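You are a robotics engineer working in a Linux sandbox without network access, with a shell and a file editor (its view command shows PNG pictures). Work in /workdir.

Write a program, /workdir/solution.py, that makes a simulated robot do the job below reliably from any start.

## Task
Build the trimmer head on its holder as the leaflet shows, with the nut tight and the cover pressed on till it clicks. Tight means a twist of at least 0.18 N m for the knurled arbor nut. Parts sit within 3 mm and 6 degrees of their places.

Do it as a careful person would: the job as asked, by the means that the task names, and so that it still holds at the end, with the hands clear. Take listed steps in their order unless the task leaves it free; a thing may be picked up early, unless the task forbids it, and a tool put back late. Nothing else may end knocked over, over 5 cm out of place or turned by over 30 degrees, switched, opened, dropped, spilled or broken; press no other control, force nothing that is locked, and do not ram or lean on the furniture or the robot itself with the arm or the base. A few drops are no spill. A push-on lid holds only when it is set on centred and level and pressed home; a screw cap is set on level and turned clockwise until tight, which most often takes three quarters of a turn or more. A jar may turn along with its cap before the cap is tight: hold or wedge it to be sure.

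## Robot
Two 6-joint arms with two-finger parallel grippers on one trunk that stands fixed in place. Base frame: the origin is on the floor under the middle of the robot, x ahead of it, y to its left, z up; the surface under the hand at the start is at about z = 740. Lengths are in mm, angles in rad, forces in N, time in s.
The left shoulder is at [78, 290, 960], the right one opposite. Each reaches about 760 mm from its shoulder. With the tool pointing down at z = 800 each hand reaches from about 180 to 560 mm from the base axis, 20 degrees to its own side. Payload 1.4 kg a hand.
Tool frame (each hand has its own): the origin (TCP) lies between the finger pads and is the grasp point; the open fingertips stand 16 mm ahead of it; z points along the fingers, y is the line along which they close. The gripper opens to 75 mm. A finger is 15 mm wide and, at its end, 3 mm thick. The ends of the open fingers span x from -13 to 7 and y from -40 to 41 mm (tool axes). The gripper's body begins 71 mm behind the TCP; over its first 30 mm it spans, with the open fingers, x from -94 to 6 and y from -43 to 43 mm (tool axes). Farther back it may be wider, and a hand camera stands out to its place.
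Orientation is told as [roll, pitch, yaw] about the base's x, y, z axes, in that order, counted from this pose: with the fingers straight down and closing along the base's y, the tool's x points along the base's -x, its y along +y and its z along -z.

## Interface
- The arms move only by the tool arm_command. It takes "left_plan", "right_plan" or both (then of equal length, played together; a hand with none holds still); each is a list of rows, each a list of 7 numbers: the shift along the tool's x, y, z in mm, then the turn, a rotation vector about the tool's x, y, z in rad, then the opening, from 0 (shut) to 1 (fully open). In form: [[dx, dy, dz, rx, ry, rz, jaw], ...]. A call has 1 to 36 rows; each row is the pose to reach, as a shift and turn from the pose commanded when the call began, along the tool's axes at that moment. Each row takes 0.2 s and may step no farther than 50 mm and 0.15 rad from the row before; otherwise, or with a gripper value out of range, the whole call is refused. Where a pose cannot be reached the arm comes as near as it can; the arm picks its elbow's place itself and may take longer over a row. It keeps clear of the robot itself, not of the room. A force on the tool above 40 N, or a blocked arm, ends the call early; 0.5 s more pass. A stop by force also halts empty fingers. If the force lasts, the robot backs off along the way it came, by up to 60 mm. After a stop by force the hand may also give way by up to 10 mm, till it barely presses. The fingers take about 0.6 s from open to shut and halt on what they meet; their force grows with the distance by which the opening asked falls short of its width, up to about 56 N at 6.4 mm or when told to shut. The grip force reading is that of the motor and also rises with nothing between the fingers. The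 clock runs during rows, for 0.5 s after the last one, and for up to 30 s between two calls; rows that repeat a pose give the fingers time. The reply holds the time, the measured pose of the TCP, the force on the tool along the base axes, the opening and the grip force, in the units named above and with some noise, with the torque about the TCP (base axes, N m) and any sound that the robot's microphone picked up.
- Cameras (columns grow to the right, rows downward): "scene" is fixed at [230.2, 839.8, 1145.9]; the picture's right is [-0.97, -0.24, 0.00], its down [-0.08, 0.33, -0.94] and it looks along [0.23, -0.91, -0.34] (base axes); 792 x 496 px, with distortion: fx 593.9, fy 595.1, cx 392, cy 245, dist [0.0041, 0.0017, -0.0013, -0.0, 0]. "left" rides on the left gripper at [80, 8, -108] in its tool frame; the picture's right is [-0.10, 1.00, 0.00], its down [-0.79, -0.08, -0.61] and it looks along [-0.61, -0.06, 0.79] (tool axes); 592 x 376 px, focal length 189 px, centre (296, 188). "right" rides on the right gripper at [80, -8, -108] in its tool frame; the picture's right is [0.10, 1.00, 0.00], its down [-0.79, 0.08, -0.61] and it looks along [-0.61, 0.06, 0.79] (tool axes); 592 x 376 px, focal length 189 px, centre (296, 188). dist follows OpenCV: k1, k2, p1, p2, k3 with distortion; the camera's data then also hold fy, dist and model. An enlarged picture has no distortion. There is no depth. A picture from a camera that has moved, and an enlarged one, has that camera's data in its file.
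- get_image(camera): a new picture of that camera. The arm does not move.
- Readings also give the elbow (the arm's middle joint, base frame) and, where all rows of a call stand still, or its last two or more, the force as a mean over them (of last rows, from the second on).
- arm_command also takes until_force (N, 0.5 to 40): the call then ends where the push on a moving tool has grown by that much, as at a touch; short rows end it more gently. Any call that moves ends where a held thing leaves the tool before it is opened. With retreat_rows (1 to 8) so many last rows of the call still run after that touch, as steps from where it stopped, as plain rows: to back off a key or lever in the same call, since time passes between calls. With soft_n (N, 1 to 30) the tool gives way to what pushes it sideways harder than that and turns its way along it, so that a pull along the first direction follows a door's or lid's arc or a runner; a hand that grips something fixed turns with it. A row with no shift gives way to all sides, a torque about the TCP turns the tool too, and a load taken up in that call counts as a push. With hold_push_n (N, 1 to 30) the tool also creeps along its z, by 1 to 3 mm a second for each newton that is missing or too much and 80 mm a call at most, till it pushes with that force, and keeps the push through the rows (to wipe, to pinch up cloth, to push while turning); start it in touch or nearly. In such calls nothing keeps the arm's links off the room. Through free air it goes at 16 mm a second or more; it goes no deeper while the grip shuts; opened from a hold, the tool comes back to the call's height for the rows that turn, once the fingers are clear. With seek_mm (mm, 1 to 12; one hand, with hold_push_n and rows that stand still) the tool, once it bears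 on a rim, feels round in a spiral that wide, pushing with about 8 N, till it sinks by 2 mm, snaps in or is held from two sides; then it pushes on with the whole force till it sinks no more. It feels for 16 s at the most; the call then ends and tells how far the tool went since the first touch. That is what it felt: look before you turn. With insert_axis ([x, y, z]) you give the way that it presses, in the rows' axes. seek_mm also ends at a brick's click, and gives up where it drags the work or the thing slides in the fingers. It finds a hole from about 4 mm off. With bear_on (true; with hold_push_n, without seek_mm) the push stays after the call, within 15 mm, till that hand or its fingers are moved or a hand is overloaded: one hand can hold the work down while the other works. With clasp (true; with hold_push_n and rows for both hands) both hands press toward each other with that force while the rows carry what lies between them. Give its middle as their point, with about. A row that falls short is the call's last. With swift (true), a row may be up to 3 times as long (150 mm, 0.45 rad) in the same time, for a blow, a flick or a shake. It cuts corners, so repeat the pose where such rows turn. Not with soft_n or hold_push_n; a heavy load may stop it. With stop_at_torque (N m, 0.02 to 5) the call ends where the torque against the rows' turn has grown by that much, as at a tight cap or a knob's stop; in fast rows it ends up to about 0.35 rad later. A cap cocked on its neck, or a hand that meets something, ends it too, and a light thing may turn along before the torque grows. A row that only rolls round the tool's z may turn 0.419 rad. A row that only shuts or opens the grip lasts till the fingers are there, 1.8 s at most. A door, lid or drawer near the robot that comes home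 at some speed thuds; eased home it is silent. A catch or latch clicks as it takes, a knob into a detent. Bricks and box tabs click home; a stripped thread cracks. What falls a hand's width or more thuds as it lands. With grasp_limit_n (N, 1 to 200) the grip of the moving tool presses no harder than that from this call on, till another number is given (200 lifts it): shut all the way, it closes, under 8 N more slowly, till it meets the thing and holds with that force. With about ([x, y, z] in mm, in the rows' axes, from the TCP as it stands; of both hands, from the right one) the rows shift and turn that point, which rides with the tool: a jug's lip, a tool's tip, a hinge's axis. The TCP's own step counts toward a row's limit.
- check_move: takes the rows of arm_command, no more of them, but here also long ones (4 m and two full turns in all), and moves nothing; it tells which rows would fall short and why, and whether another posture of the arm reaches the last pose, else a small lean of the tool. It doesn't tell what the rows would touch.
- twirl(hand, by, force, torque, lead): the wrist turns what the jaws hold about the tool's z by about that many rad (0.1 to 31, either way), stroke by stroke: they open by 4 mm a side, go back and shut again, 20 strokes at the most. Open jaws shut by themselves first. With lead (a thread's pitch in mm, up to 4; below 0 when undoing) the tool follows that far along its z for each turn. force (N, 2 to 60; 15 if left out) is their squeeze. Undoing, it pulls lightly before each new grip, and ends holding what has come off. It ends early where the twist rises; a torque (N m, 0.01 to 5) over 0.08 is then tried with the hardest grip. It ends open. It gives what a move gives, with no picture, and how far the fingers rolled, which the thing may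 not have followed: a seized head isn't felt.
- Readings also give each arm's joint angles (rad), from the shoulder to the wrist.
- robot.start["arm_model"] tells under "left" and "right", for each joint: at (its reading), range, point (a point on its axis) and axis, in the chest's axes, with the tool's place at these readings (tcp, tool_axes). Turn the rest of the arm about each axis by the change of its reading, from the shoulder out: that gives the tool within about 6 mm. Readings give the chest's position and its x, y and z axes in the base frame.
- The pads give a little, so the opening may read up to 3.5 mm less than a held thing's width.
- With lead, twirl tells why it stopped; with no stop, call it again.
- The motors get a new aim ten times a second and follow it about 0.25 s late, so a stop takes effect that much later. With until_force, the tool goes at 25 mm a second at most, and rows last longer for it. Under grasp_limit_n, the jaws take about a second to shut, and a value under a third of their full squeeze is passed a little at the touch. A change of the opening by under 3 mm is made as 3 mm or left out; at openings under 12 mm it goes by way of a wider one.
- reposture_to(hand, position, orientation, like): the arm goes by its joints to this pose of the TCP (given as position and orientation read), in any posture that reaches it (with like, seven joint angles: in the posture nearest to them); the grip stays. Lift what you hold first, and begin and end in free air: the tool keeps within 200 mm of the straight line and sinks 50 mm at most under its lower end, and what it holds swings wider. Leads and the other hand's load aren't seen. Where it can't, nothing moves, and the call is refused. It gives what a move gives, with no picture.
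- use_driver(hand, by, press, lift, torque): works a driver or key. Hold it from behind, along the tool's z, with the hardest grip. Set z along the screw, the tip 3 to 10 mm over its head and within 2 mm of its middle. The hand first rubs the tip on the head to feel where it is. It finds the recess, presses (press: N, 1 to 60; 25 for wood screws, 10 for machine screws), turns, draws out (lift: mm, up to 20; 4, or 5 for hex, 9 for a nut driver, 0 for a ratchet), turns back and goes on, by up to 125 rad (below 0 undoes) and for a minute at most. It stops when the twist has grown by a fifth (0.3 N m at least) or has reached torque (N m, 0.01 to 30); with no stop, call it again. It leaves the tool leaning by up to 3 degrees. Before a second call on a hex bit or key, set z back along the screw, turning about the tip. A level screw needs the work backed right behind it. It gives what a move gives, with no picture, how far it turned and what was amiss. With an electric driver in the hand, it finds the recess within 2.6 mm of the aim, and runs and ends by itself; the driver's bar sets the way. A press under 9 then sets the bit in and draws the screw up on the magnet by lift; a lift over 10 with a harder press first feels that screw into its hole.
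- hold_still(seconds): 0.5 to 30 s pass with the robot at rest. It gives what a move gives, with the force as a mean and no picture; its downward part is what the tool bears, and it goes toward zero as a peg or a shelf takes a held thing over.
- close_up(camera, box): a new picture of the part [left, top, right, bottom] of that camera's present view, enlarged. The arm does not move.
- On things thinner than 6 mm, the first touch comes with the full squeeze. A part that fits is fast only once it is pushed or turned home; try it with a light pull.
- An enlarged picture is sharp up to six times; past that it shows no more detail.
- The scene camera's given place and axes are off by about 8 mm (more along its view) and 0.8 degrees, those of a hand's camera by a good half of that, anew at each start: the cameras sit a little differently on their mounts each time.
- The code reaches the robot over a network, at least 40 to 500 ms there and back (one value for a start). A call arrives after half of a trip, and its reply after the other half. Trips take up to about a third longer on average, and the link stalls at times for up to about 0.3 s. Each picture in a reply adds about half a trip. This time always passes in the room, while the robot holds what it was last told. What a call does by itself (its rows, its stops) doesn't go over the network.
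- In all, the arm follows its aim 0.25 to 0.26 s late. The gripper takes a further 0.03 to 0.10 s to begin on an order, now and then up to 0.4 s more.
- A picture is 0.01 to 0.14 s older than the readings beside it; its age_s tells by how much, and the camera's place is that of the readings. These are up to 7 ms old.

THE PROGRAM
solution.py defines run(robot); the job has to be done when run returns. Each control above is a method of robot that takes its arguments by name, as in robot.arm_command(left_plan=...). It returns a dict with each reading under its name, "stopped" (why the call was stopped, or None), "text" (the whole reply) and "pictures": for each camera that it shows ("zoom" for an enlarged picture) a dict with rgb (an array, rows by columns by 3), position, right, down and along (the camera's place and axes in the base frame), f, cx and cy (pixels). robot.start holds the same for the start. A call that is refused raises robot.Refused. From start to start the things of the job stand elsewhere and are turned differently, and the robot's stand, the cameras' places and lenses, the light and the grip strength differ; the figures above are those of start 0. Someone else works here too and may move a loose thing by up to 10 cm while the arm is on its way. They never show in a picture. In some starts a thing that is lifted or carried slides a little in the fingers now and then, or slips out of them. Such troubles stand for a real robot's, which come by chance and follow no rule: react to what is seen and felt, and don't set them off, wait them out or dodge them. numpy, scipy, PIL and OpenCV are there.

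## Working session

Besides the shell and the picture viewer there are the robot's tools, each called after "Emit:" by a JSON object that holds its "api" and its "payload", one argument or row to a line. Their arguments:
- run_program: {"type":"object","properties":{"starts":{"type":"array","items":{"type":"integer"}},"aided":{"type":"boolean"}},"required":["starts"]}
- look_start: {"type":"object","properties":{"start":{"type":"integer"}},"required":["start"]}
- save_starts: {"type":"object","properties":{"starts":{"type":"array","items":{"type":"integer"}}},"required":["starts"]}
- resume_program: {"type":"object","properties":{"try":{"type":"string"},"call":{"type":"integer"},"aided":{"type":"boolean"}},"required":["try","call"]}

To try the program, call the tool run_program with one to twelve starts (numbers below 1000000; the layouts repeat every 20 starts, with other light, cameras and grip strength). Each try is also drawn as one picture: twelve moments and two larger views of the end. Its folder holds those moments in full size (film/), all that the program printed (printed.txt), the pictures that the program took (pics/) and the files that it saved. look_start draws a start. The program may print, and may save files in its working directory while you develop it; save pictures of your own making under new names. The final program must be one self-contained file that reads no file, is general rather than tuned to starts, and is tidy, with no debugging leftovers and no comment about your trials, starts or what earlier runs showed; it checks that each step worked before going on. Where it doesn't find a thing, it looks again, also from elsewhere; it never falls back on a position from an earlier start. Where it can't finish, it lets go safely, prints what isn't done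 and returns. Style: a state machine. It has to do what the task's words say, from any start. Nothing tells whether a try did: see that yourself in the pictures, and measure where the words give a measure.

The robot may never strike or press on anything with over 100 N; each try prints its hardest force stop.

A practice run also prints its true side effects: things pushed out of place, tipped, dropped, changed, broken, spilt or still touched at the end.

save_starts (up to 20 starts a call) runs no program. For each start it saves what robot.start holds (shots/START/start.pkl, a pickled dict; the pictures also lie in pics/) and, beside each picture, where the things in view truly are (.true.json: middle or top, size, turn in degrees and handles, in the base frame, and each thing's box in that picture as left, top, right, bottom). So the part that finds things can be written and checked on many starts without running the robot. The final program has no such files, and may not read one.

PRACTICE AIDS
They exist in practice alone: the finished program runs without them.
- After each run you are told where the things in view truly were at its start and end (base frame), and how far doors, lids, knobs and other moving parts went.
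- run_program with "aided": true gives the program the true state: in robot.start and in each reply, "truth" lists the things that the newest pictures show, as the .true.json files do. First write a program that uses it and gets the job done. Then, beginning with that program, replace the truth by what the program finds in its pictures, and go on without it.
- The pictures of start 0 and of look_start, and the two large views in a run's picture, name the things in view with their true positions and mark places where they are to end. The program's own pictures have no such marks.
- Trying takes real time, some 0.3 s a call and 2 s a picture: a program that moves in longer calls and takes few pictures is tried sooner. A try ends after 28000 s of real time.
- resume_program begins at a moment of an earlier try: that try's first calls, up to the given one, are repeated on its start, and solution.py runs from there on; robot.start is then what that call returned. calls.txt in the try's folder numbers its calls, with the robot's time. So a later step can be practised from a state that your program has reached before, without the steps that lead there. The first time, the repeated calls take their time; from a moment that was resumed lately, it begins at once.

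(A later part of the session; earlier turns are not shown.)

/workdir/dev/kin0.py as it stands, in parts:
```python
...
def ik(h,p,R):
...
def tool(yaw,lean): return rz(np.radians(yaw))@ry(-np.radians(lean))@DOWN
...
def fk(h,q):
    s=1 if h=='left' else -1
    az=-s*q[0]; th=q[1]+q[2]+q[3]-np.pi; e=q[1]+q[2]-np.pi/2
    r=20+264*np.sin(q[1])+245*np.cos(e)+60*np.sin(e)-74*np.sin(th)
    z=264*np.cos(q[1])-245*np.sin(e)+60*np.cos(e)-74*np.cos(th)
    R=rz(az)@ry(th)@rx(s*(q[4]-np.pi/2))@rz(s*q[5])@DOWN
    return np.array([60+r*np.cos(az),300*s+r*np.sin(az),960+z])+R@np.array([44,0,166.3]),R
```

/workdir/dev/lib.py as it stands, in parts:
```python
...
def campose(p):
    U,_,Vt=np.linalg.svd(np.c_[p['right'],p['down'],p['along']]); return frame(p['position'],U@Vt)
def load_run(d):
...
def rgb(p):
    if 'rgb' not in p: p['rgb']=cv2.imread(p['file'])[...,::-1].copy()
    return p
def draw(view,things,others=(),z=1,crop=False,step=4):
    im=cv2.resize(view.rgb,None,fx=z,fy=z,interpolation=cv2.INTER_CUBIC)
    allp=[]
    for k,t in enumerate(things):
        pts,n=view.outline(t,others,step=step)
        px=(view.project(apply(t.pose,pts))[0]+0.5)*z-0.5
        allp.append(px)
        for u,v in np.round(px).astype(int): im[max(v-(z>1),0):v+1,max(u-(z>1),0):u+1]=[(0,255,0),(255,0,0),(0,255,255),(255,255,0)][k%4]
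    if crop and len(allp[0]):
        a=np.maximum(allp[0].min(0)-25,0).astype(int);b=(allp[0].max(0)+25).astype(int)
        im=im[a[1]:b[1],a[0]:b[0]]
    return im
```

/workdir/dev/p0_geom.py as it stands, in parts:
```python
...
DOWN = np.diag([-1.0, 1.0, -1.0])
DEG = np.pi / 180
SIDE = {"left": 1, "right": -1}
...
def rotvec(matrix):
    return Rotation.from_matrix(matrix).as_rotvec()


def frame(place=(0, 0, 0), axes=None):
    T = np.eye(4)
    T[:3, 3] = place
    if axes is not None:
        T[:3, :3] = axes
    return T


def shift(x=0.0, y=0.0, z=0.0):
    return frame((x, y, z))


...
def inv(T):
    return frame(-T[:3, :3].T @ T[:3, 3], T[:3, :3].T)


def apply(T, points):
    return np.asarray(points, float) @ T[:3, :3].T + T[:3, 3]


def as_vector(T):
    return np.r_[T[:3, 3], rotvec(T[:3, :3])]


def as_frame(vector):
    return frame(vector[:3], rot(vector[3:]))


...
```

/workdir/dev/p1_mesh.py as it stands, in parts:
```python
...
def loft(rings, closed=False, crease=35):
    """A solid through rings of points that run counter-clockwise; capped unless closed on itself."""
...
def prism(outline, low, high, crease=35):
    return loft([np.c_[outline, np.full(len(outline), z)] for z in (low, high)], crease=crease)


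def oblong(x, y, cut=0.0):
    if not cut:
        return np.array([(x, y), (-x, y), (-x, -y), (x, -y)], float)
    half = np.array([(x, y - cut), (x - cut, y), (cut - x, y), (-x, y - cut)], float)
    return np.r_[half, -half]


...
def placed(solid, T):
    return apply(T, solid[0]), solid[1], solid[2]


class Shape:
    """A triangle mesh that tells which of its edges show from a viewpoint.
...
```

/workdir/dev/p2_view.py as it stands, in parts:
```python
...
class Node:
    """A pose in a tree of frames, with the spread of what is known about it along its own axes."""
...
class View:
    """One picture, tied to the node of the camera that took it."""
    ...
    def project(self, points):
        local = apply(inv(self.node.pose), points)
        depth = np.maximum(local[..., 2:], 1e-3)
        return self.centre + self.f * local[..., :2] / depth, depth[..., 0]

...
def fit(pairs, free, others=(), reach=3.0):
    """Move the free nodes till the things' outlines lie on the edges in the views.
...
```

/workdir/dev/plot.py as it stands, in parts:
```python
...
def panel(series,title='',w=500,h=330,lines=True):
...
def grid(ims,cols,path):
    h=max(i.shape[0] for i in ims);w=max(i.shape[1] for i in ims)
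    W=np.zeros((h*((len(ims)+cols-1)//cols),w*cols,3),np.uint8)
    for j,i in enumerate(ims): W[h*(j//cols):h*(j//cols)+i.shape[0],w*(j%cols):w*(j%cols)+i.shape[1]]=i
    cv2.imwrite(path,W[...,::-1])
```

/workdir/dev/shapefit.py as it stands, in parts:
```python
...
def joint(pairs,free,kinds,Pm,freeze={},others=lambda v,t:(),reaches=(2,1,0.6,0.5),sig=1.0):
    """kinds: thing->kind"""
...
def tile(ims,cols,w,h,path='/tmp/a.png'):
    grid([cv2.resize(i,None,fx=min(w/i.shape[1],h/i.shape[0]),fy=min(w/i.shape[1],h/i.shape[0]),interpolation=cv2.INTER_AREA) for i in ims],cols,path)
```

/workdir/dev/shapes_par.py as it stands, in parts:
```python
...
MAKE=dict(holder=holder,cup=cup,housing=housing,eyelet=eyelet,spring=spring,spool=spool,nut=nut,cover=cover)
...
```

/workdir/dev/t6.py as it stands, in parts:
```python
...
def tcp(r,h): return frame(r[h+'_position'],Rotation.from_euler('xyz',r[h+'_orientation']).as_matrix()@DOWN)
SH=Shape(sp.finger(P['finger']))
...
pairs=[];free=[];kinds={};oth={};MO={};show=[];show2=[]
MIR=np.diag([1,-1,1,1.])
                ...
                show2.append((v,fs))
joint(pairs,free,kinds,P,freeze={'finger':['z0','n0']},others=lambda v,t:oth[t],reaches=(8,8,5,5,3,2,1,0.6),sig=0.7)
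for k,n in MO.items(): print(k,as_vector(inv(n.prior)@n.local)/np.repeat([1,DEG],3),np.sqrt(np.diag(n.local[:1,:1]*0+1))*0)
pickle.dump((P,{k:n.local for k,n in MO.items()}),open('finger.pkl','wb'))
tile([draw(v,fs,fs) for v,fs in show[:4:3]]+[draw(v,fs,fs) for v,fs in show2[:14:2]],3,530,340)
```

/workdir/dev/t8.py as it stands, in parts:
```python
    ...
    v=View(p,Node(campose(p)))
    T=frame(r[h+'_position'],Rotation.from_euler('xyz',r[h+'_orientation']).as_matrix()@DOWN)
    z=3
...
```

View /tmp/a.png

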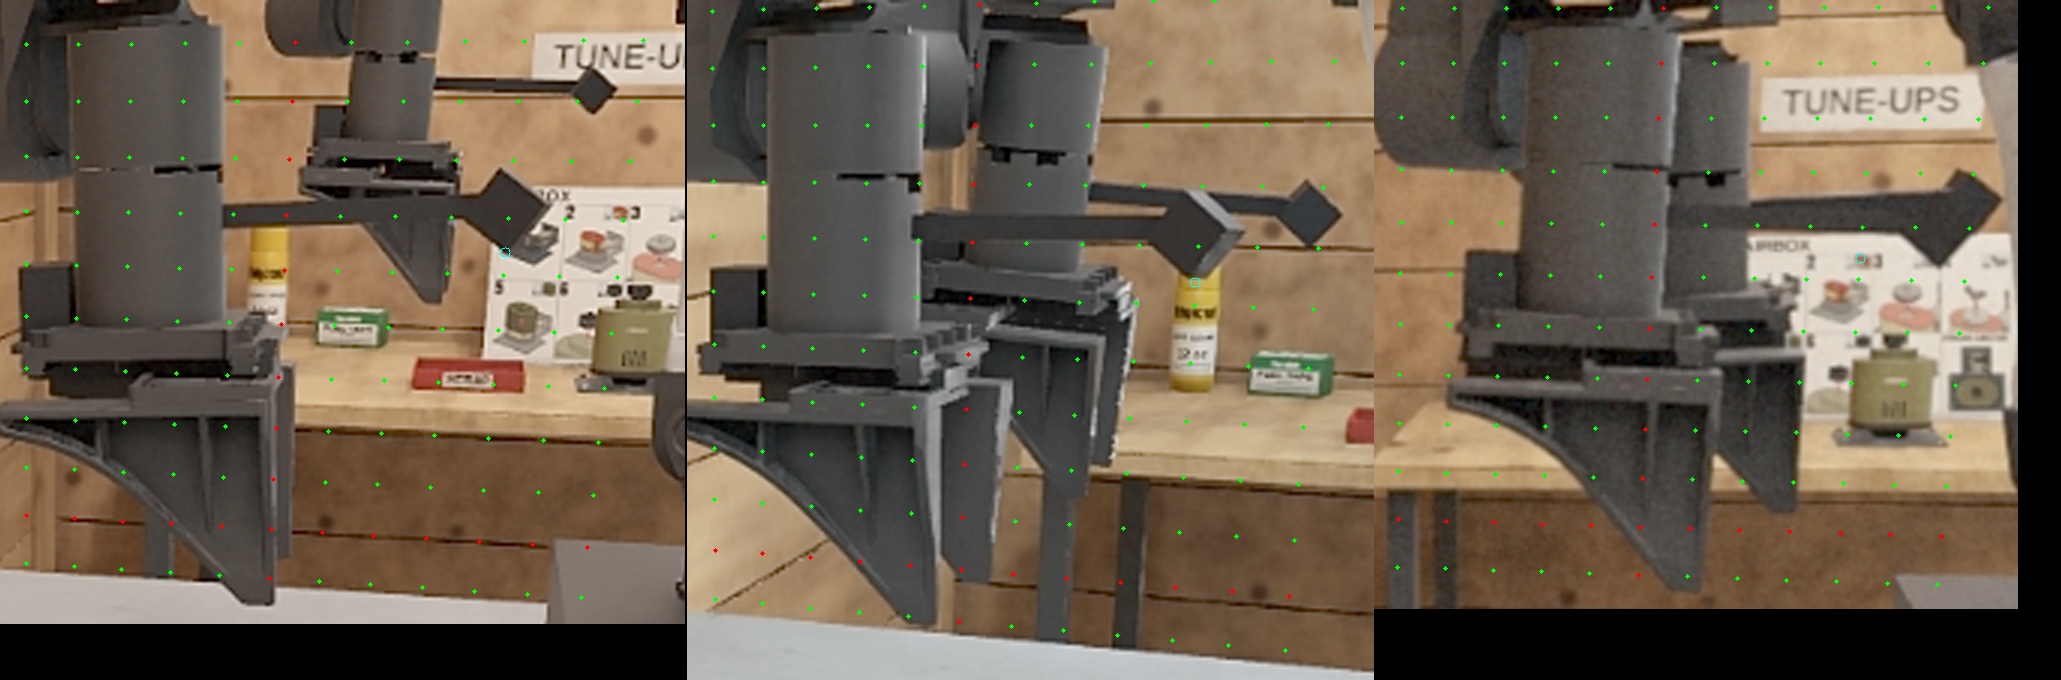

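```bash
cd /workdir/dev; python - <<'E'
s=open('shapes_par.py').read()
i=s.index('FZ=[')
s=s[:i]+'''P['finger']=dict(z0=16,z1=14,z2=-7,z3=-28,z4=-46,z5=-60,n0=5.5,n1=6.5,n2=6.5,n3=6.5,n4=6.5,n5=6.5,f0=-4,f1=-6,f2=-26,f3=-48,f4=-76,f5=-94,w0=2.5,w1=3,w2=6,w3=15,w4=24,w5=24,t1=2.5,t2=3.5,t3=5,t4=14,t5=24,o=1.0)
def finger(p,side=1):
    rings=[]
    for k in range(5,-1,-1):
        z=p[f'z{k}']; n=p[f'n{k}']; f=p[f'f{k}']; w=p[f'w{k}']; t=p.get(f't{k}',w)
        rings.append(np.array([(f,0,z),(n,0,z),(n-p['o'],w,z),(f,t,z)],float))
    return [loft(rings,crease=179)]
MAKE['finger']=finger
'''
open('shapes_par.py','w').write(s)
s=open('t6.py').read()
s=s.replace("joint(pairs,free","""log=load_run('../runs/008_start1'); sc=Node(campose(log[0][3]['scene']))
show3=[]; MO['8']=None
for i,(name,kw,r,pics) in enumerate(log):
    if 'left_position' in r: last=r
    if name=='close_up' and kw['camera']=='scene':
        g=last['left_finger_gap']; T=tcp(last,'left')
        hand=Node(T,[12,12,12,3,3,3]); v=View(rgb(pics['zoom']),sc)
        fs=[Node(shift(y=g/2),shape=SH,parent=hand),Node(shift(y=-g/2)@MIR,shape=SH,parent=hand)]
        print(g,fit([(v,f) for f in fs],[hand],fs,reach=14),as_vector(inv(T)@hand.local)/np.repeat([1,DEG],3))
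        free.append(hand)
        for f in fs: pairs.append((v,f)); kinds[f]='finger'; oth[f]=fs
        show3.append((v,fs))
del MO['8']
joint(pairs,free""").replace("freeze={'finger':['z0','n0']}","freeze={'finger':['z0','n1','z1','z3','z5']}").replace("(8,8,5,5,3,2,1,0.6),sig=0.7","(6,4,3,2,1,0.6),sig=1.0")
s=s.replace("[draw(v,fs,fs) for v,fs in show2[:14:2]],3,530,340","[draw(v,fs,fs) for v,fs in show3],3,640,400")
open('t6.py','w').write(s)
E
time python t6.py
```

```text
8.1 [0.329646032231099, 0.3664377065306548] [14.89 15.48  2.43 -4.14 -1.14 -1.7 ]
75.0 [0.27351220541312293, 0.20259119204187373] [13.56 15.89 -6.43  2.52 -0.25 -2.77]
30.2 [0.17353872817328087, 0.22751704532241523] [ 20.26 -12.27 -13.57   1.44  -0.37   4.78]
30.2 [0.22919296432322378, 0.1301606930187082] [25.95  4.75 -5.35  1.61 -0.68 -2.51]
30.2 [0.14186292043277146, 0.09019131973467638] [ 17.84 -16.08   7.78  -0.28   3.78  -2.36]
30.2 [0.034264883744968944, 0.11686266382145247] [-2.07  6.54 -3.69 -2.08  3.51  0.2 ]
6.7 [0.2583565594035568, 0.2319911115425896] [15.33  7.01 -4.15 -3.63 -1.09  0.09]
finger z2=-10.32(14) z4=-48.13(16) n0=6.16(11) n2=6.11(9) n3=6.06(8) n4=5.82(10) n5=6.14(10) f0=-4.44(35) f1=-8.20(12) f2=-26.56(14) f3=-37.33(13) f4=-74.03(34) f5=-93.75(14) w0=3.67(22) w1=3.00(5) w2=7.49(4) w3=14.77(6) w4=23.34(6) w5=25.28(4) t1=1.53(14) t2=6.83(13) t3=5.53(18) t4=14.36(24) t5=26.92(10) o=0.69(7) sup 0.47
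('007_start5', 'left') [-2.91 -0.62 -8.23  0.92 -0.34  0.36] [0.]
('007_start5', 'right') [-1.92  1.23 14.27  0.07  0.36 -0.28] [0.]
('007_start9', 'left') [ 5.5  -0.84  9.55  0.48  0.25  0.2 ] [0.]
('007_start9', 'right') [-2.6   2.81  8.16  0.58 -0.17 -0.66] [0.]
('007_start18', 'left') [ 2.89 -3.17 -3.68  0.22 -0.03 -0.15] [0.]
('007_start18', 'right') [-5.03  1.54  3.91  0.84 -0.32 -0.02] [0.]
('007_start19', 'left') [-0.05 -3.32 -6.02 -0.21 -0.22  0.21] [0.]
('007_start19', 'right') [-2.42  4.62  2.3   0.15  0.17 -0.3 ] [0.]
real	0m7.705s
user	0m9.500s
sys	0m0.798s
```

View /tmp/a.png

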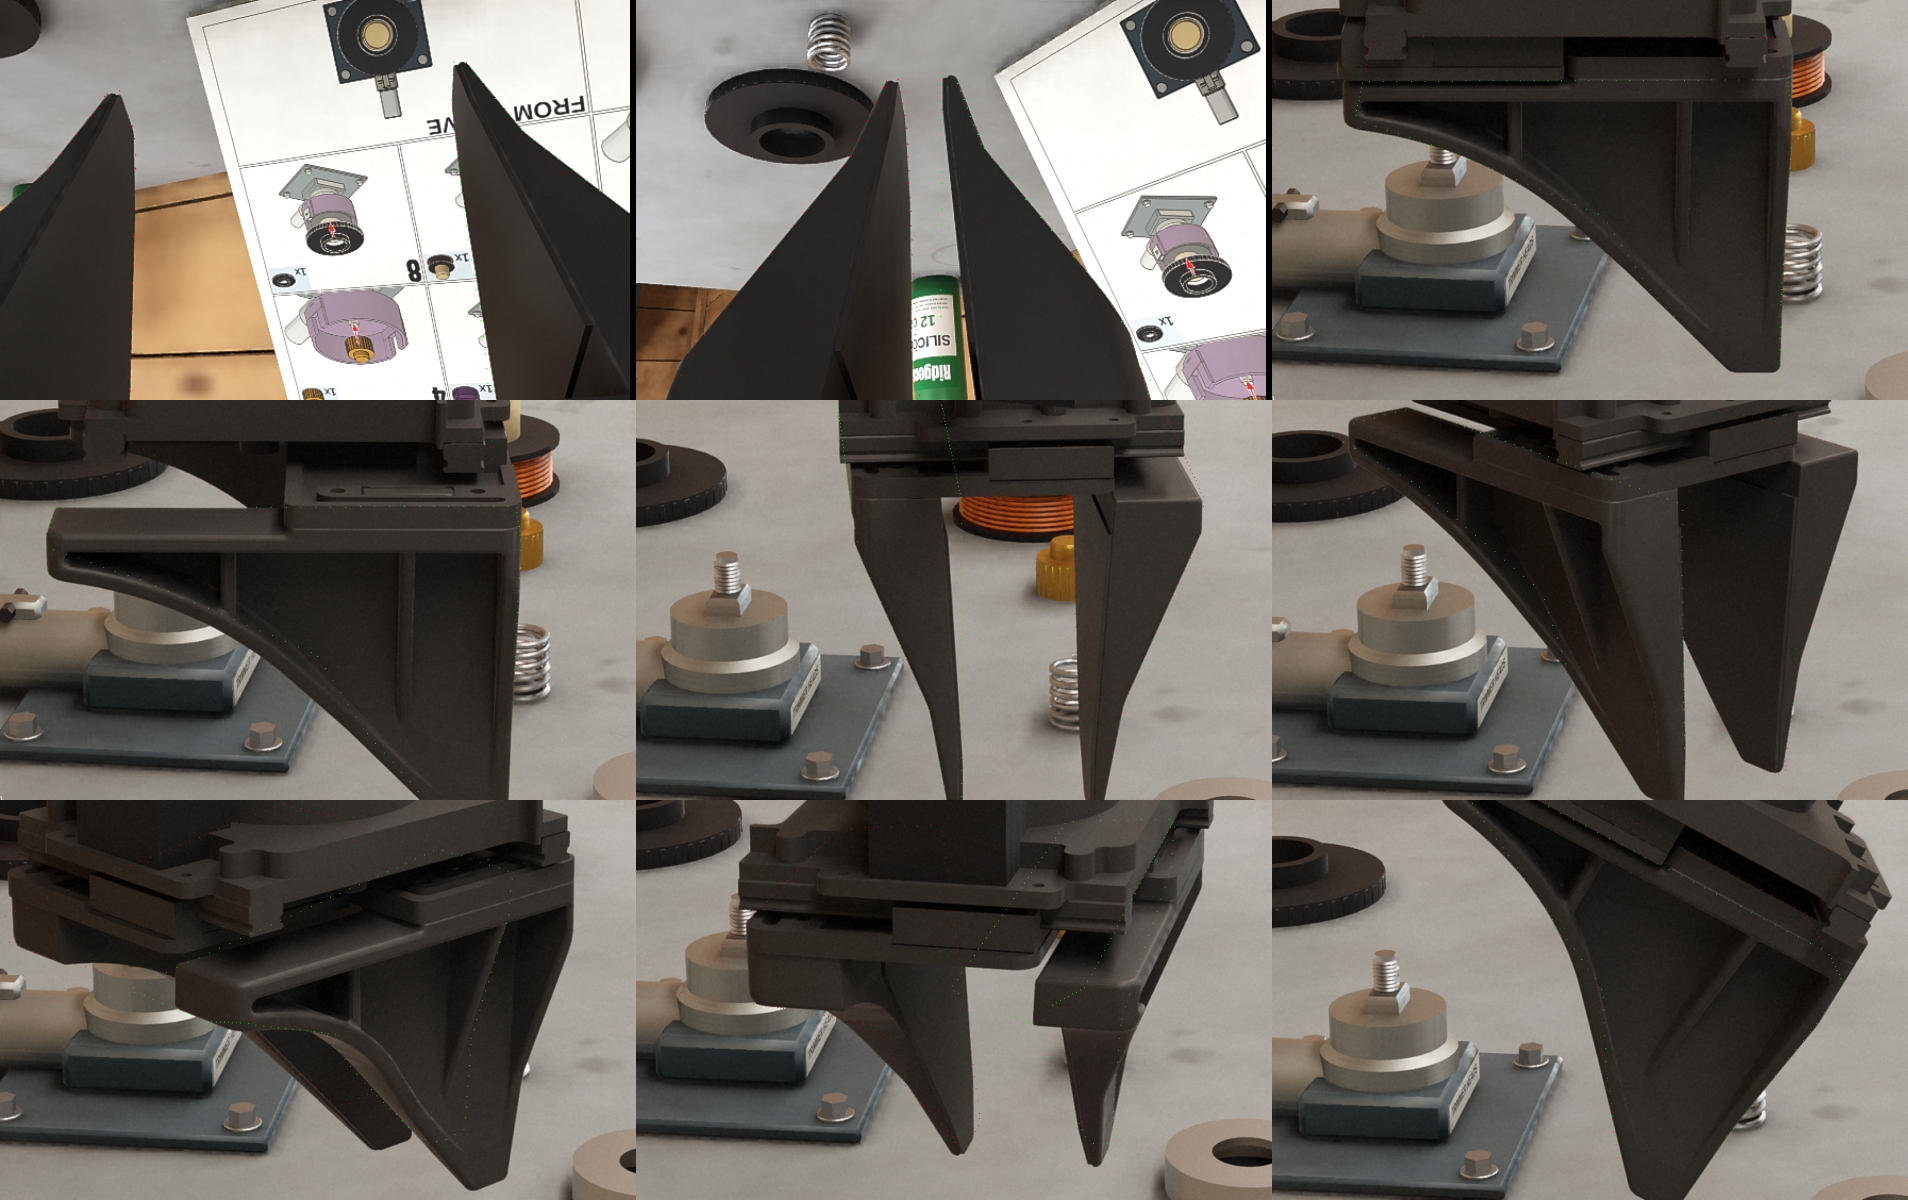

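```bash
cd /workdir/dev; cat > t9.py <<'E'
from lib import *
import shapes_par as sp
def tcp(r,h): return frame(r[h+'_position'],Rotation.from_euler('xyz',r[h+'_orientation']).as_matrix()@DOWN)
P,_=pickle.load(open('finger.pkl','rb')); SH=Shape(sp.finger(P['finger'])); MIR=np.diag([1,-1,1,1.])
log=load_run('../runs/008_start1'); sc=Node(campose(log[0][3]['scene'])); ims=[];k=0
for i,(name,kw,r,pics) in enumerate(log):
    if 'left_position' in r: last=r
    if name=='close_up' and kw['camera']=='scene':
        k+=1
        if k not in (1,7): continue
        g=last['left_finger_gap']; T=tcp(last,'left')
        hand=Node(T@shift(15,10,0),[8,8,8,1.5,1.5,1.5]); v=View(rgb(pics['zoom']),sc)
        fs=[Node(shift(y=g/2),shape=SH,parent=hand),Node(shift(y=-g/2)@MIR,shape=SH,parent=hand)]
        print(g,fit([(v,f) for f in fs],[hand],fs,reach=10),as_vector(inv(T)@hand.local)/np.repeat([1,DEG],3))
        X,Z=np.meshgrid(np.arange(-100,15,1/7),np.arange(-75,22,1/7))
        px=v.project(apply(hand.pose,np.stack([X,np.full_like(X,g/2+4),Z],-1)))[0].astype(np.float32)
        im=cv2.remap((255*(v.rgb/255.)**0.6).astype(np.uint8),px,None,cv2.INTER_LINEAR)
        for x in range(-100,15,10):
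            for z in range(-70,22,10): cv2.circle(im,(int((x+100)*7),int((z+75)*7)),2,(0,255,0) if x and z else (255,0,0),-1)
        ims.append(im)
grid(ims,2,'/tmp/a.png')
E
python t9.py
```

```text
8.1 [0.3606179661294375, 0.4224163388104058] [15.49  6.78  6.47  0.13 -0.88 -1.64]
6.7 [0.30497241863277935, 0.22907603815857003] [13.74 11.78 -5.31 -3.43 -0.54 -2.54]
```

View /tmp/a.png

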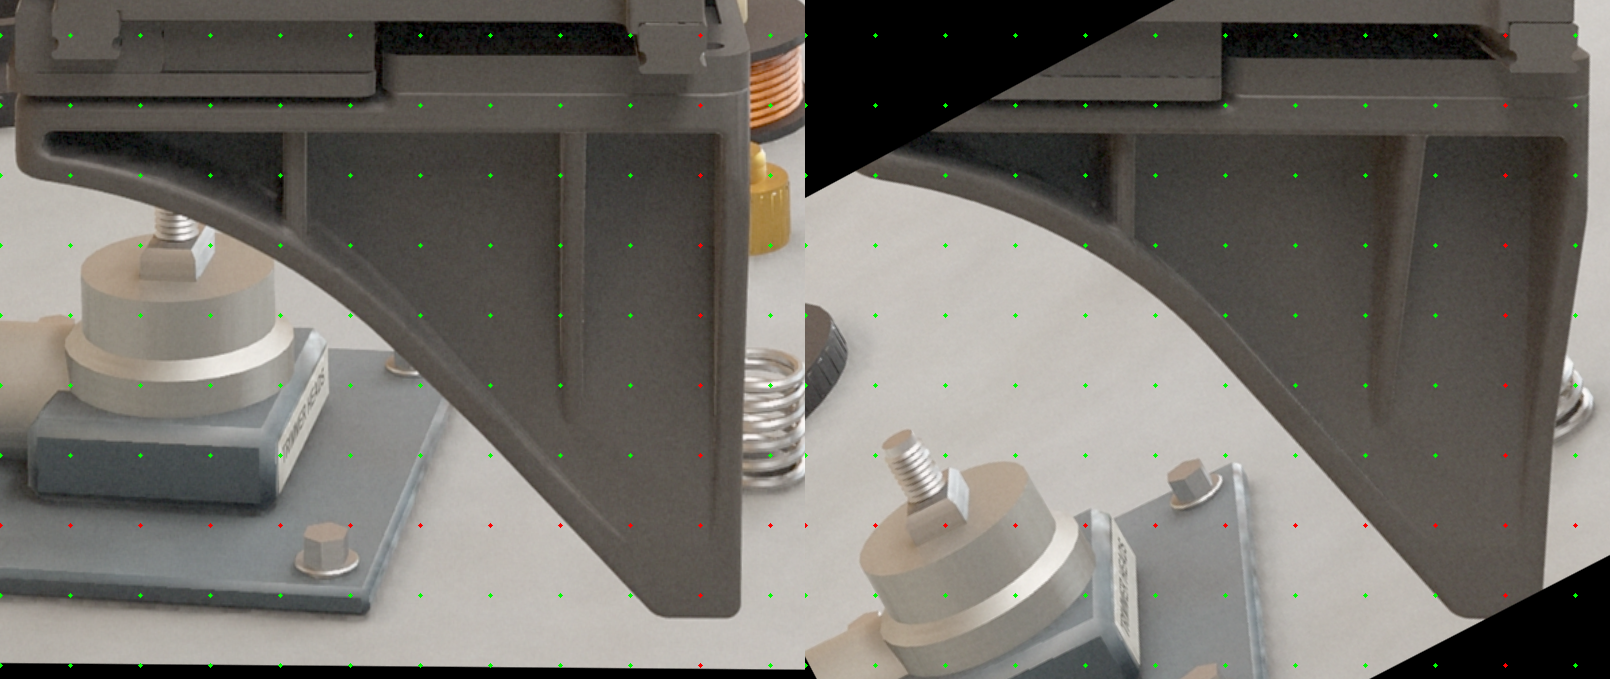

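```bash
cd /workdir/dev; python - <<'E'
s=open('shapes_par.py').read()
i=s.index("P['finger']=")
s=s[:i]+'''P['finger']=dict(z0=16,z1=14.5,z2=-8,z3=-27,z4=-37,z5=-45,n0=4.8,n=6.0,f0=-5,f1=-7.8,f2=-30,f3=-48.5,f4=-63,f5=-84,w0=2.5,w1=3,w2=7,w3=15,w4=19.5,w5=23,t1=2.5,t2=3.5,t3=5,t4=9,t5=18,o=0.7)
def finger(p,side=1):
    rings=[]
    for k in range(5,-1,-1):
        z=p[f'z{k}']; n=p.get(f'n{k}',p['n']); f=p[f'f{k}']; w=p[f'w{k}']; t=p.get(f't{k}',w)
        rings.append(np.array([(f,0,z),(n,0,z),(n-p['o'],w,z),(f,t,z)],float))
    v,f,c=loft(rings,crease=179)
    f=np.r_[f[:-4],f[-3::2]]
    return [(v,f,c),placed(prism(oblong(51,12.5),-60,-45,None),shift(-45,12.5)),placed(prism(oblong(51,21),-82,-60,None),shift(-45,-5))]
MAKE['finger']=finger
'''
open('shapes_par.py','w').write(s)
s=open('t6.py').read()
s=s.replace("['z0','n1','z1','z3','z5']","['z0','n','z1','z3','z4','z5']").replace("hand=Node(T,[12,12,12,3,3,3])","hand=Node(shift(-15,7,-3)@T,[6,6,6,2,2,2])").replace("reach=14","reach=9").replace("3,640,400","3,528,330")
open('t6.py','w').write(s)
s=open('lib.py').read()
s=s.replace("im[max(v-(z>1),0):v+1,max(u-(z>1),0):u+1]","im[max(v-1,0):v+1,max(u-1,0):u+1]")
open('lib.py','w').write(s)
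E
time python t6.py
```

```text
8.1 [0.5735980860560335, 0.0] [15.94  6.27  4.51 -1.19 -1.42 -0.09]
75.0 [0.5719393966709967, 0.0] [15.81 11.29  1.07 -0.44 -1.2  -0.3 ]
30.2 [0.4328725550209322, 0.35938669217244484] [ 13.15 -14.4   -0.83  -1.8    1.58   1.75]
30.2 [0.4174367765420743, 0.45397025139455593] [19.48 -3.57  2.31  3.04 -1.45  0.62]
30.2 [0.4609035424643686, 0.49478915538149626] [ 0.43 20.57  0.15 -3.35 -3.41 -2.97]
30.2 [0.18985121770865007, 0.6209692115494281] [-20.35  18.57  -3.    -1.09   1.61  -1.73]
6.7 [0.6163311506295346, 0.0] [15.17  9.15 -6.55 -4.17 -2.16  2.03]
finger z2=-10.66(15) n0=6.44(14) f0=-5.32(34) f1=-8.78(12) f2=-28.68(16) f3=-38.60(17) f4=-60.83(58) f5=-83.79(83) w0=2.22(14) w1=3.10(4) w2=7.47(4) w3=14.21(6) w4=18.38(7) w5=21.74(12) t1=1.32(15) t2=7.60(17) t3=5.63(31) t4=7.74(69) t5=17.74(83) o=1.91(8) sup 0.55
('007_start5', 'left') [-2.97  0.4  -7.4   0.86 -0.26  0.36] [0.]
('007_start5', 'right') [-1.92  2.39 15.16  0.09  0.31 -0.28] [0.]
('007_start9', 'left') [ 5.38  0.24 10.35  0.44  0.36  0.16] [0.]
('007_start9', 'right') [-2.44  3.84  8.9   0.51 -0.3  -0.62] [0.]
('007_start18', 'left') [ 2.57 -2.33 -2.97  0.06  0.16 -0.19] [0.]
('007_start18', 'right') [-4.9   2.29  4.39  0.59 -0.44 -0.01] [0.]
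('007_start19', 'left') [-0.1  -1.93 -4.91 -0.06 -0.15  0.21] [0.]
('007_start19', 'right') [-2.37  5.83  2.96  0.17  0.09 -0.28] [0.]
real	0m7.036s
user	0m8.015s
sys	0m1.076s
```

View /tmp/a.png

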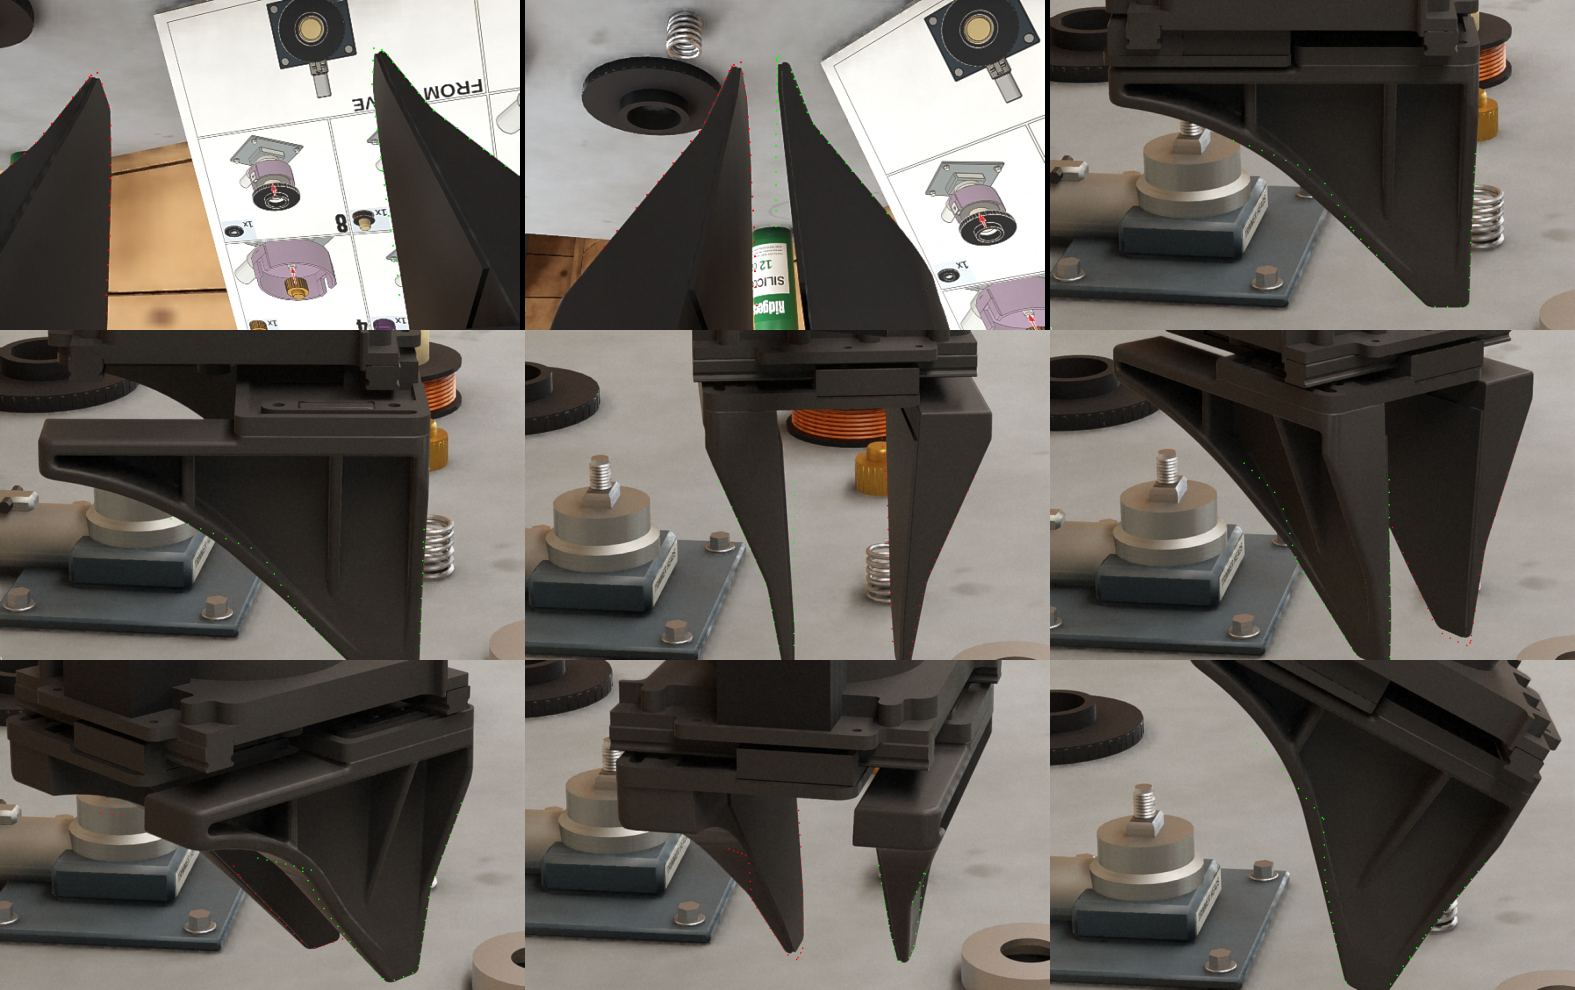

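```bash
cd /workdir/dev; python - <<'E'
s=open('shapes_par.py').read()
s=s.replace("t4=9,t5=18,o=0.7)","t4=12,t5=18,o=1.0,i2=0.5,i3=2,i4=5,i5=9,j0=0,j2=0,j3=0,j5=0)").replace("t3=5,","t3=8,")
s=s.replace("[(f,0,z),(n,0,z),","[(f,p.get(f'i{k}',p['j0']),z),(n,[p['j0'],p['j0'],p['j2'],p['j3'],(p['j3']+p['j5'])/2,p['j5']][k],z),")
open('shapes_par.py','w').write(s)
s=open('t6.py').read()
s=s.replace("['z0','n','z1','z3','z4','z5']","['z0','n','z1','z3','z4','z5','f4','f5']")
s=s.replace("tile([draw(v,fs,fs) for v,fs in show[:4:3]]+[draw(v,fs,fs) for v,fs in show3],3,528,330)","tile([draw(v,fs,fs) for v,fs in show[:4]]+[draw(v,fs,fs) for v,fs in show3[3:5]],3,592,376)")
open('t6.py','w').write(s)
E
time python t6.py | tail -9
```

```text
finger z2=-9.97(17) n0=6.05(12) f0=-5.00(38) f1=-8.04(11) f2=-30.72(19) f3=-46.60(17) w0=3.03(14) w1=3.28(4) w2=7.49(5) w3=14.48(6) w4=18.64(7) w5=21.96(8) t1=2.57(13) t2=6.81(15) t3=13.51(21) t4=10.94(31) t5=17.29(59) o=1.03(7) i2=0.84(2) i3=2.08(3) i4=5.76(28) i5=7.68(35) j0=-0.13(2) j2=0.85(6) j3=1.91(6) j5=2.90(8) sup 0.67
('007_start5', 'left') [-3.06 -0.51 -7.76  0.91 -0.26  0.33] [0.]
('007_start5', 'right') [-1.8   1.42 14.94  0.13  0.28 -0.27] [0.]
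('007_start9', 'left') [ 5.19 -0.73 10.24  0.51  0.4   0.15] [0.]
('007_start9', 'right') [-2.29  2.92  8.77  0.59 -0.32 -0.6 ] [0.]
('007_start18', 'left') [ 2.47 -2.99 -3.09  0.27  0.16 -0.21] [0.]
('007_start18', 'right') [-4.72  1.32  4.17  0.63 -0.48  0.01] [0.]
('007_start19', 'left') [-0.13 -2.87 -5.22 -0.   -0.17  0.21] [0.]
('007_start19', 'right') [-2.18  4.85  2.78  0.21  0.05 -0.27] [0.]
real	0m7.357s
user	0m8.967s
sys	0m0.895s
```

View /tmp/a.png

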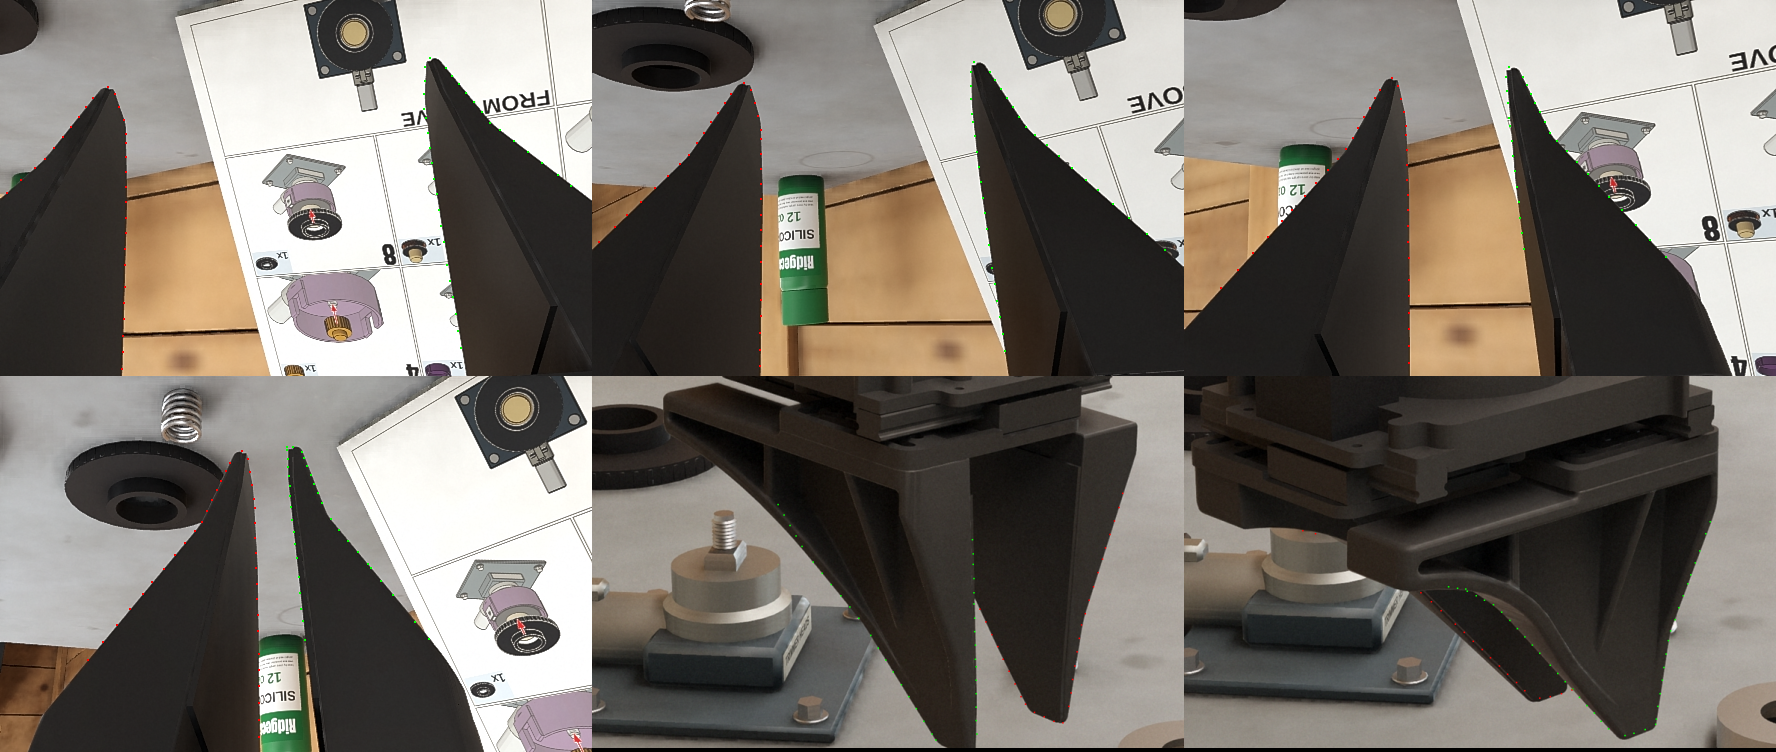

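```bash
cd /workdir/dev; cat > t10.py <<'E'
from lib import *
import kin0 as K
def slack(h,p,R):
    q=K.ik(h,np.array(p,float),R)
    if q is None or min((q-K.LO).min(),(K.HI-q).min())<0.08: return -99
    e=q[2]-np.arctan2(60,245); d=np.sqrt(264**2+252.2**2+2*264*252.2*np.cos(e))
    return 516.2-d if e>0 else -99
def slack(h,p,R):
    q=K.ik(h,np.array(p,float),R)
    if q is None or min((q-K.LO).min(),(K.HI-q).min())<0.08: return -99
    return q[2]
def minlean(h,p,yaw,q3):
    for L in range(0,75):
        q=K.ik(h,np.array(p,float),K.tool(yaw,L))
        if q is not None and min((q-K.LO).min(),(K.HI-q).min())>0.08 and q[2]>q3: return L
    return 99
print(K.ik('left',np.array([550,0,800.]),K.tool(-30,35)),K.ik('left',np.array([400,100,800.]),K.tool(-30,0)))
for s in range(20):
    r=pickle.load(open(f'../shots/{s}/start.pkl','rb'))
    e=max(np.abs(K.fk(h,np.array(r[h+'_joint angles'])[[0,1,3,4,5,6]])[0]-r[h+'_position']).max() for h in SIDE)
    T=json.load(open(f'../shots/{s}/pics/000_scene.true.json'))
    if s==0: print(str(T)[:500], r['chest position'], r.keys())
    T=T if isinstance(T,list) else T['things']
    out=[]
    for t in T:
        if t['name']=='line eyelet':
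            c=t['centre']; yaw=[v for k,v in t.items() if 'turn' in k or 'yaw' in k][0]; yaw=(yaw[-1] if isinstance(yaw,list) else yaw)+90
            out.append('(%d,%d,%d) L%d R%d'%(c[0],c[1],yaw,*[minlean(h,[c[0],c[1],790],yaw,0.6) for h in SIDE]))
    print(s,'%.1f'%e,r['chest position'],out)
for y in (45,-45): print(y,[minlean('left',[552,y,z],0,0.6) for z in (825,860)])
for z in (790,830,870,900): print(z,[minlean('left',[552,0,z],yaw,0.6) for yaw in range(-91,40,15)])
E
python t10.py
```

```text
[0.55 0.96 1.21 0.36 1.59 0.02] [0.53 0.8  1.44 0.9  1.57 0.01]
{'time_s': 0.0, 'things': [{'name': 'guard cup', 'centre': [448.0, 108.0, 746.0], 'size': [56.0, 56.0, 13.0], 'yaw': -91.0, 'tilt': 0, 'foot_top_z': [740.0, 753.0], 'box': [351, 318, 390, 344]}, {'name': 'spool housing', 'centre': [482.0, 333.0, 759.0], 'size': [96.0, 96.0, 38.0], 'yaw': -50.0, 'tilt': 0, 'foot_top_z': [740.0, 778.0], 'box': [237, 371, 327, 454]}, {'name': 'line eyelet', 'centre': [545.0, 173.0, 751.0], 'size': [10.0, 20.0, 22.0], 'yaw': -68.0, 'tilt': 0, 'foot_top_z': [740.0, 7 [0.1, 0.0, 959.9] dict_keys(['stopped', 'text', 'clock', 'left_position', 'left_orientation', 'left_wrist_force', 'left_torque', 'left_finger_gap', 'left_grip_force', 'left_joint angles', 'left_elbow', 'right_position', 'right_orientation', 'right_wrist_force', 'right_torque', 'right_finger_gap', 'right_grip_force', 'right_joint angles', 'right_elbow', 'chest position', 'chest axes', 'pictures', 'arm_model'])
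0 0.3 [0.1, 0.0, 959.9] ['(545,173,22) L5 R52', '(665,86,16) L46 R65']
1 0.3 [-0.1, -0.1, 960.0] ['(471,197,-10) L0 R99', '(584,145,26) L18 R53']
2 0.4 [0.1, 0.1, 960.1] ['(575,210,-16) L11 R99', '(551,107,-11) L12 R57']
3 0.4 [0.0, -0.1, 960.0] ['(481,178,-9) L0 R68', '(589,141,22) L20 R54']
4 0.5 [0.0, -0.1, 960.0] ['(591,117,-3) L20 R63', '(491,94,-22) L0 R50']
5 0.2 [-0.1, 0.0, 960.0] ['(616,210,-3) L20 R99', '(456,130,-1) L0 R33']
6 0.3 [-0.1, 0.0, 960.1] ['(582,209,27) L13 R71', '(449,121,34) L0 R23']
7 0.4 [0.2, -0.0, 960.0] ['(512,194,25) L0 R50', '(596,139,32) L24 R54']
8 0.2 [-0.1, 0.0, 960.0] ['(463,178,-22) L0 R99', '(531,168,-22) L3 R99']
9 0.2 [-0.1, -0.0, 960.0] ['(617,176,21) L24 R99', '(426,53,-38) L0 R0']
10 0.3 [0.1, 0.1, 959.9] ['(516,155,29) L0 R41', '(463,14,-24) L4 R5']
11 0.4 [0.1, -0.1, 960.0] ['(457,96,-11) L0 R27', '(560,163,14) L10 R56']
12 0.3 [-0.2, 0.1, 960.1] ['(493,161,15) L0 R42', '(570,178,32) L11 R56']
13 0.4 [0.3, -0.1, 960.0] ['(455,48,-10) L0 R12', '(612,107,-7) L26 R71']
14 0.2 [-0.0, 0.1, 960.0] ['(613,104,36) L39 R51', '(453,125,-21) L0 R57']
15 0.2 [0.1, -0.1, 960.1] ['(633,74,14) L38 R53', '(457,47,-34) L0 R15']
16 0.2 [-0.0, -0.1, 960.0] ['(566,157,16) L12 R55', '(510,121,30) L0 R33']
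17 0.5 [-0.2, -0.0, 960.1] ['(431,85,49) L0 R14', '(574,122,11) L17 R51']
18 0.2 [0.0, -0.1, 960.0] ['(464,58,-15) L0 R18', '(541,125,22) L8 R41']
19 0.3 [-0.0, 0.1, 960.0] ['(499,136,33) L0 R34', '(428,15,-4) L0 R0']
45 [21, 23]
-45 [35, 37]
790 [37, 29, 25, 24, 23, 24, 25, 29, 38]
830 [41, 31, 27, 25, 25, 26, 27, 31, 42]
870 [45, 34, 30, 28, 27, 28, 30, 35, 46]
900 [50, 37, 32, 30, 30, 30, 33, 38, 51]
```

```bash
cd /workdir/dev; cat > t11.py <<'E'
from lib import *
import kin0 as K
def jac(h,q):
    p,R=K.fk(h,q); J=[]
    for i in range(6):
        d=np.zeros(6);d[i]=1e-6; p2,R2=K.fk(h,q+d); J.append(np.r_[(p2-p)/1e3,rotvec(R2@R.T)]/1e-6)
    return np.array(J).T
ims=[]
for d in ('006_start3','007_start9'):
    log=pickle.load(open(f'../runs/{d}/log.pkl','rb')); h='left'
    r=log[0][2]; cmd=frame(r[h+'_position'],DOWN); X=[];Y=[]
    for name,kw,r,_ in log[1:]:
        if name=='reposture_to' and kw['hand']==h: cmd=frame(kw['position'],Rotation.from_euler('xyz',kw['orientation']).as_matrix()@DOWN)
        elif name=='arm_command' and h+'_plan' in kw: cmd=cmd@as_frame(np.array(kw[h+'_plan'][-1][:6]))
        else: continue
        q=np.array(r[h+'_joint angles'])[[0,1,3,4,5,6]]; qc=K.ik(h,cmd[:3,3],cmd[:3,:3])
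        if qc is None: continue
        X.append(qc-q); Y.append(-jac(h,q).T@np.r_[r[h+'_wrist_force'],r[h+'_torque']])
    X=np.array(X);Y=np.array(Y); print(d,len(X),[np.round(np.polyfit(X[:,j],Y[:,j],1),2).tolist() for j in range(6)])
    ims+=[panel([(X[:,j]*1e3,Y[:,j])],f'{d} j{j}',260,220,False) for j in range(6)]
print(r['text'])
grid(ims,6,'/tmp/a.png')
print(log[0][2]['arm_model']['left'])
E
python t11.py
```

```text
006_start3 96 [[9.11, 0.05], [-9.16, 0.39], [26.74, 0.17], [-9.14, 0.07], [1.02, -0.02], [4.18, 0.01]]
007_start9 13 [[33.21, -0.04], [-18.49, -0.05], [88.65, 0.45], [-0.62, -0.21], [6.66, -0.06], [2.55, 0.0]]
clock: 95.2
left_position: [422.7, 299.7, 1195.3]
left_orientation: [0.019, -1.213, -0.019]
left_wrist_force: [0.2, -0.5, -1.6]
left_torque: [0.0, -0.06, 0.05]
left_finger_gap: 74.9
left_grip_force: 0.1
left_joint angles: [0.005, -0.356, 0.0, 1.702, 0.585, 1.576, -0.005]
left_elbow: [-12.0, 299.9, 1207.0]
right_position: [421.6, -299.3, 1194.9]
right_orientation: [-0.012, -1.215, 0.012]
right_wrist_force: [0.0, 0.3, -1.5]
right_torque: [-0.03, -0.05, 0.0]
right_finger_gap: 74.9
right_grip_force: 0.0
right_joint angles: [0.005, -0.363, 0.0, 1.709, 0.581, 1.576, -0.002]
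right_elbow: [-14.0, -300.1, 1206.9]
right joints allow a turn about the tool's z of: [2.094, -2.094]
chest position: [-0.1, -0.0, 960.0]
chest axes: [[1.0, 0.0, 0.0], [0.0, 1.0, 0.0], [0.0, 0.0, 1.0]]
{'at': [0.46792, 0.14521, 0.0, 1.65073, 1.34163, 1.56347, 0.46775], 'range': [[-2.58309, 3.01942], [-1.53589, 2.05949], [0.0, 0.0], [0.03491, 3.05433], [-1.53589, 1.53589], [0.03491, 3.10669], [-2.05949, 2.05949]], 'point': [[60.0, 300.0, -40.9], [77.8, 291.0, 0.0], [77.8, 291.0, 0.0], [111.9, 273.7, 261.2], [337.0, 160.0, 265.0], [372.6, 142.0, 191.1], [337.3, 159.6, 155.7]], 'axis': [[0.0, 0.0, -1.0], [0.451, 0.8925, 0.0], [0.0, 0.0, 0.0], [0.451, 0.8925, 0.0], [0.451, 0.8925, 0.0], [0.8925, -0.451, 0.0039], [-0.0002, 0.0082, 1.0]], 'slides': [False, False, False, False, False, False, False], 'tcp': [293.3, 158.5, 24.7], 'tool_axes': [[-1.0, 0.0001, -0.0002], [0.0001, 1.0, -0.0082], [0.0002, -0.0082, -1.0]]}
```

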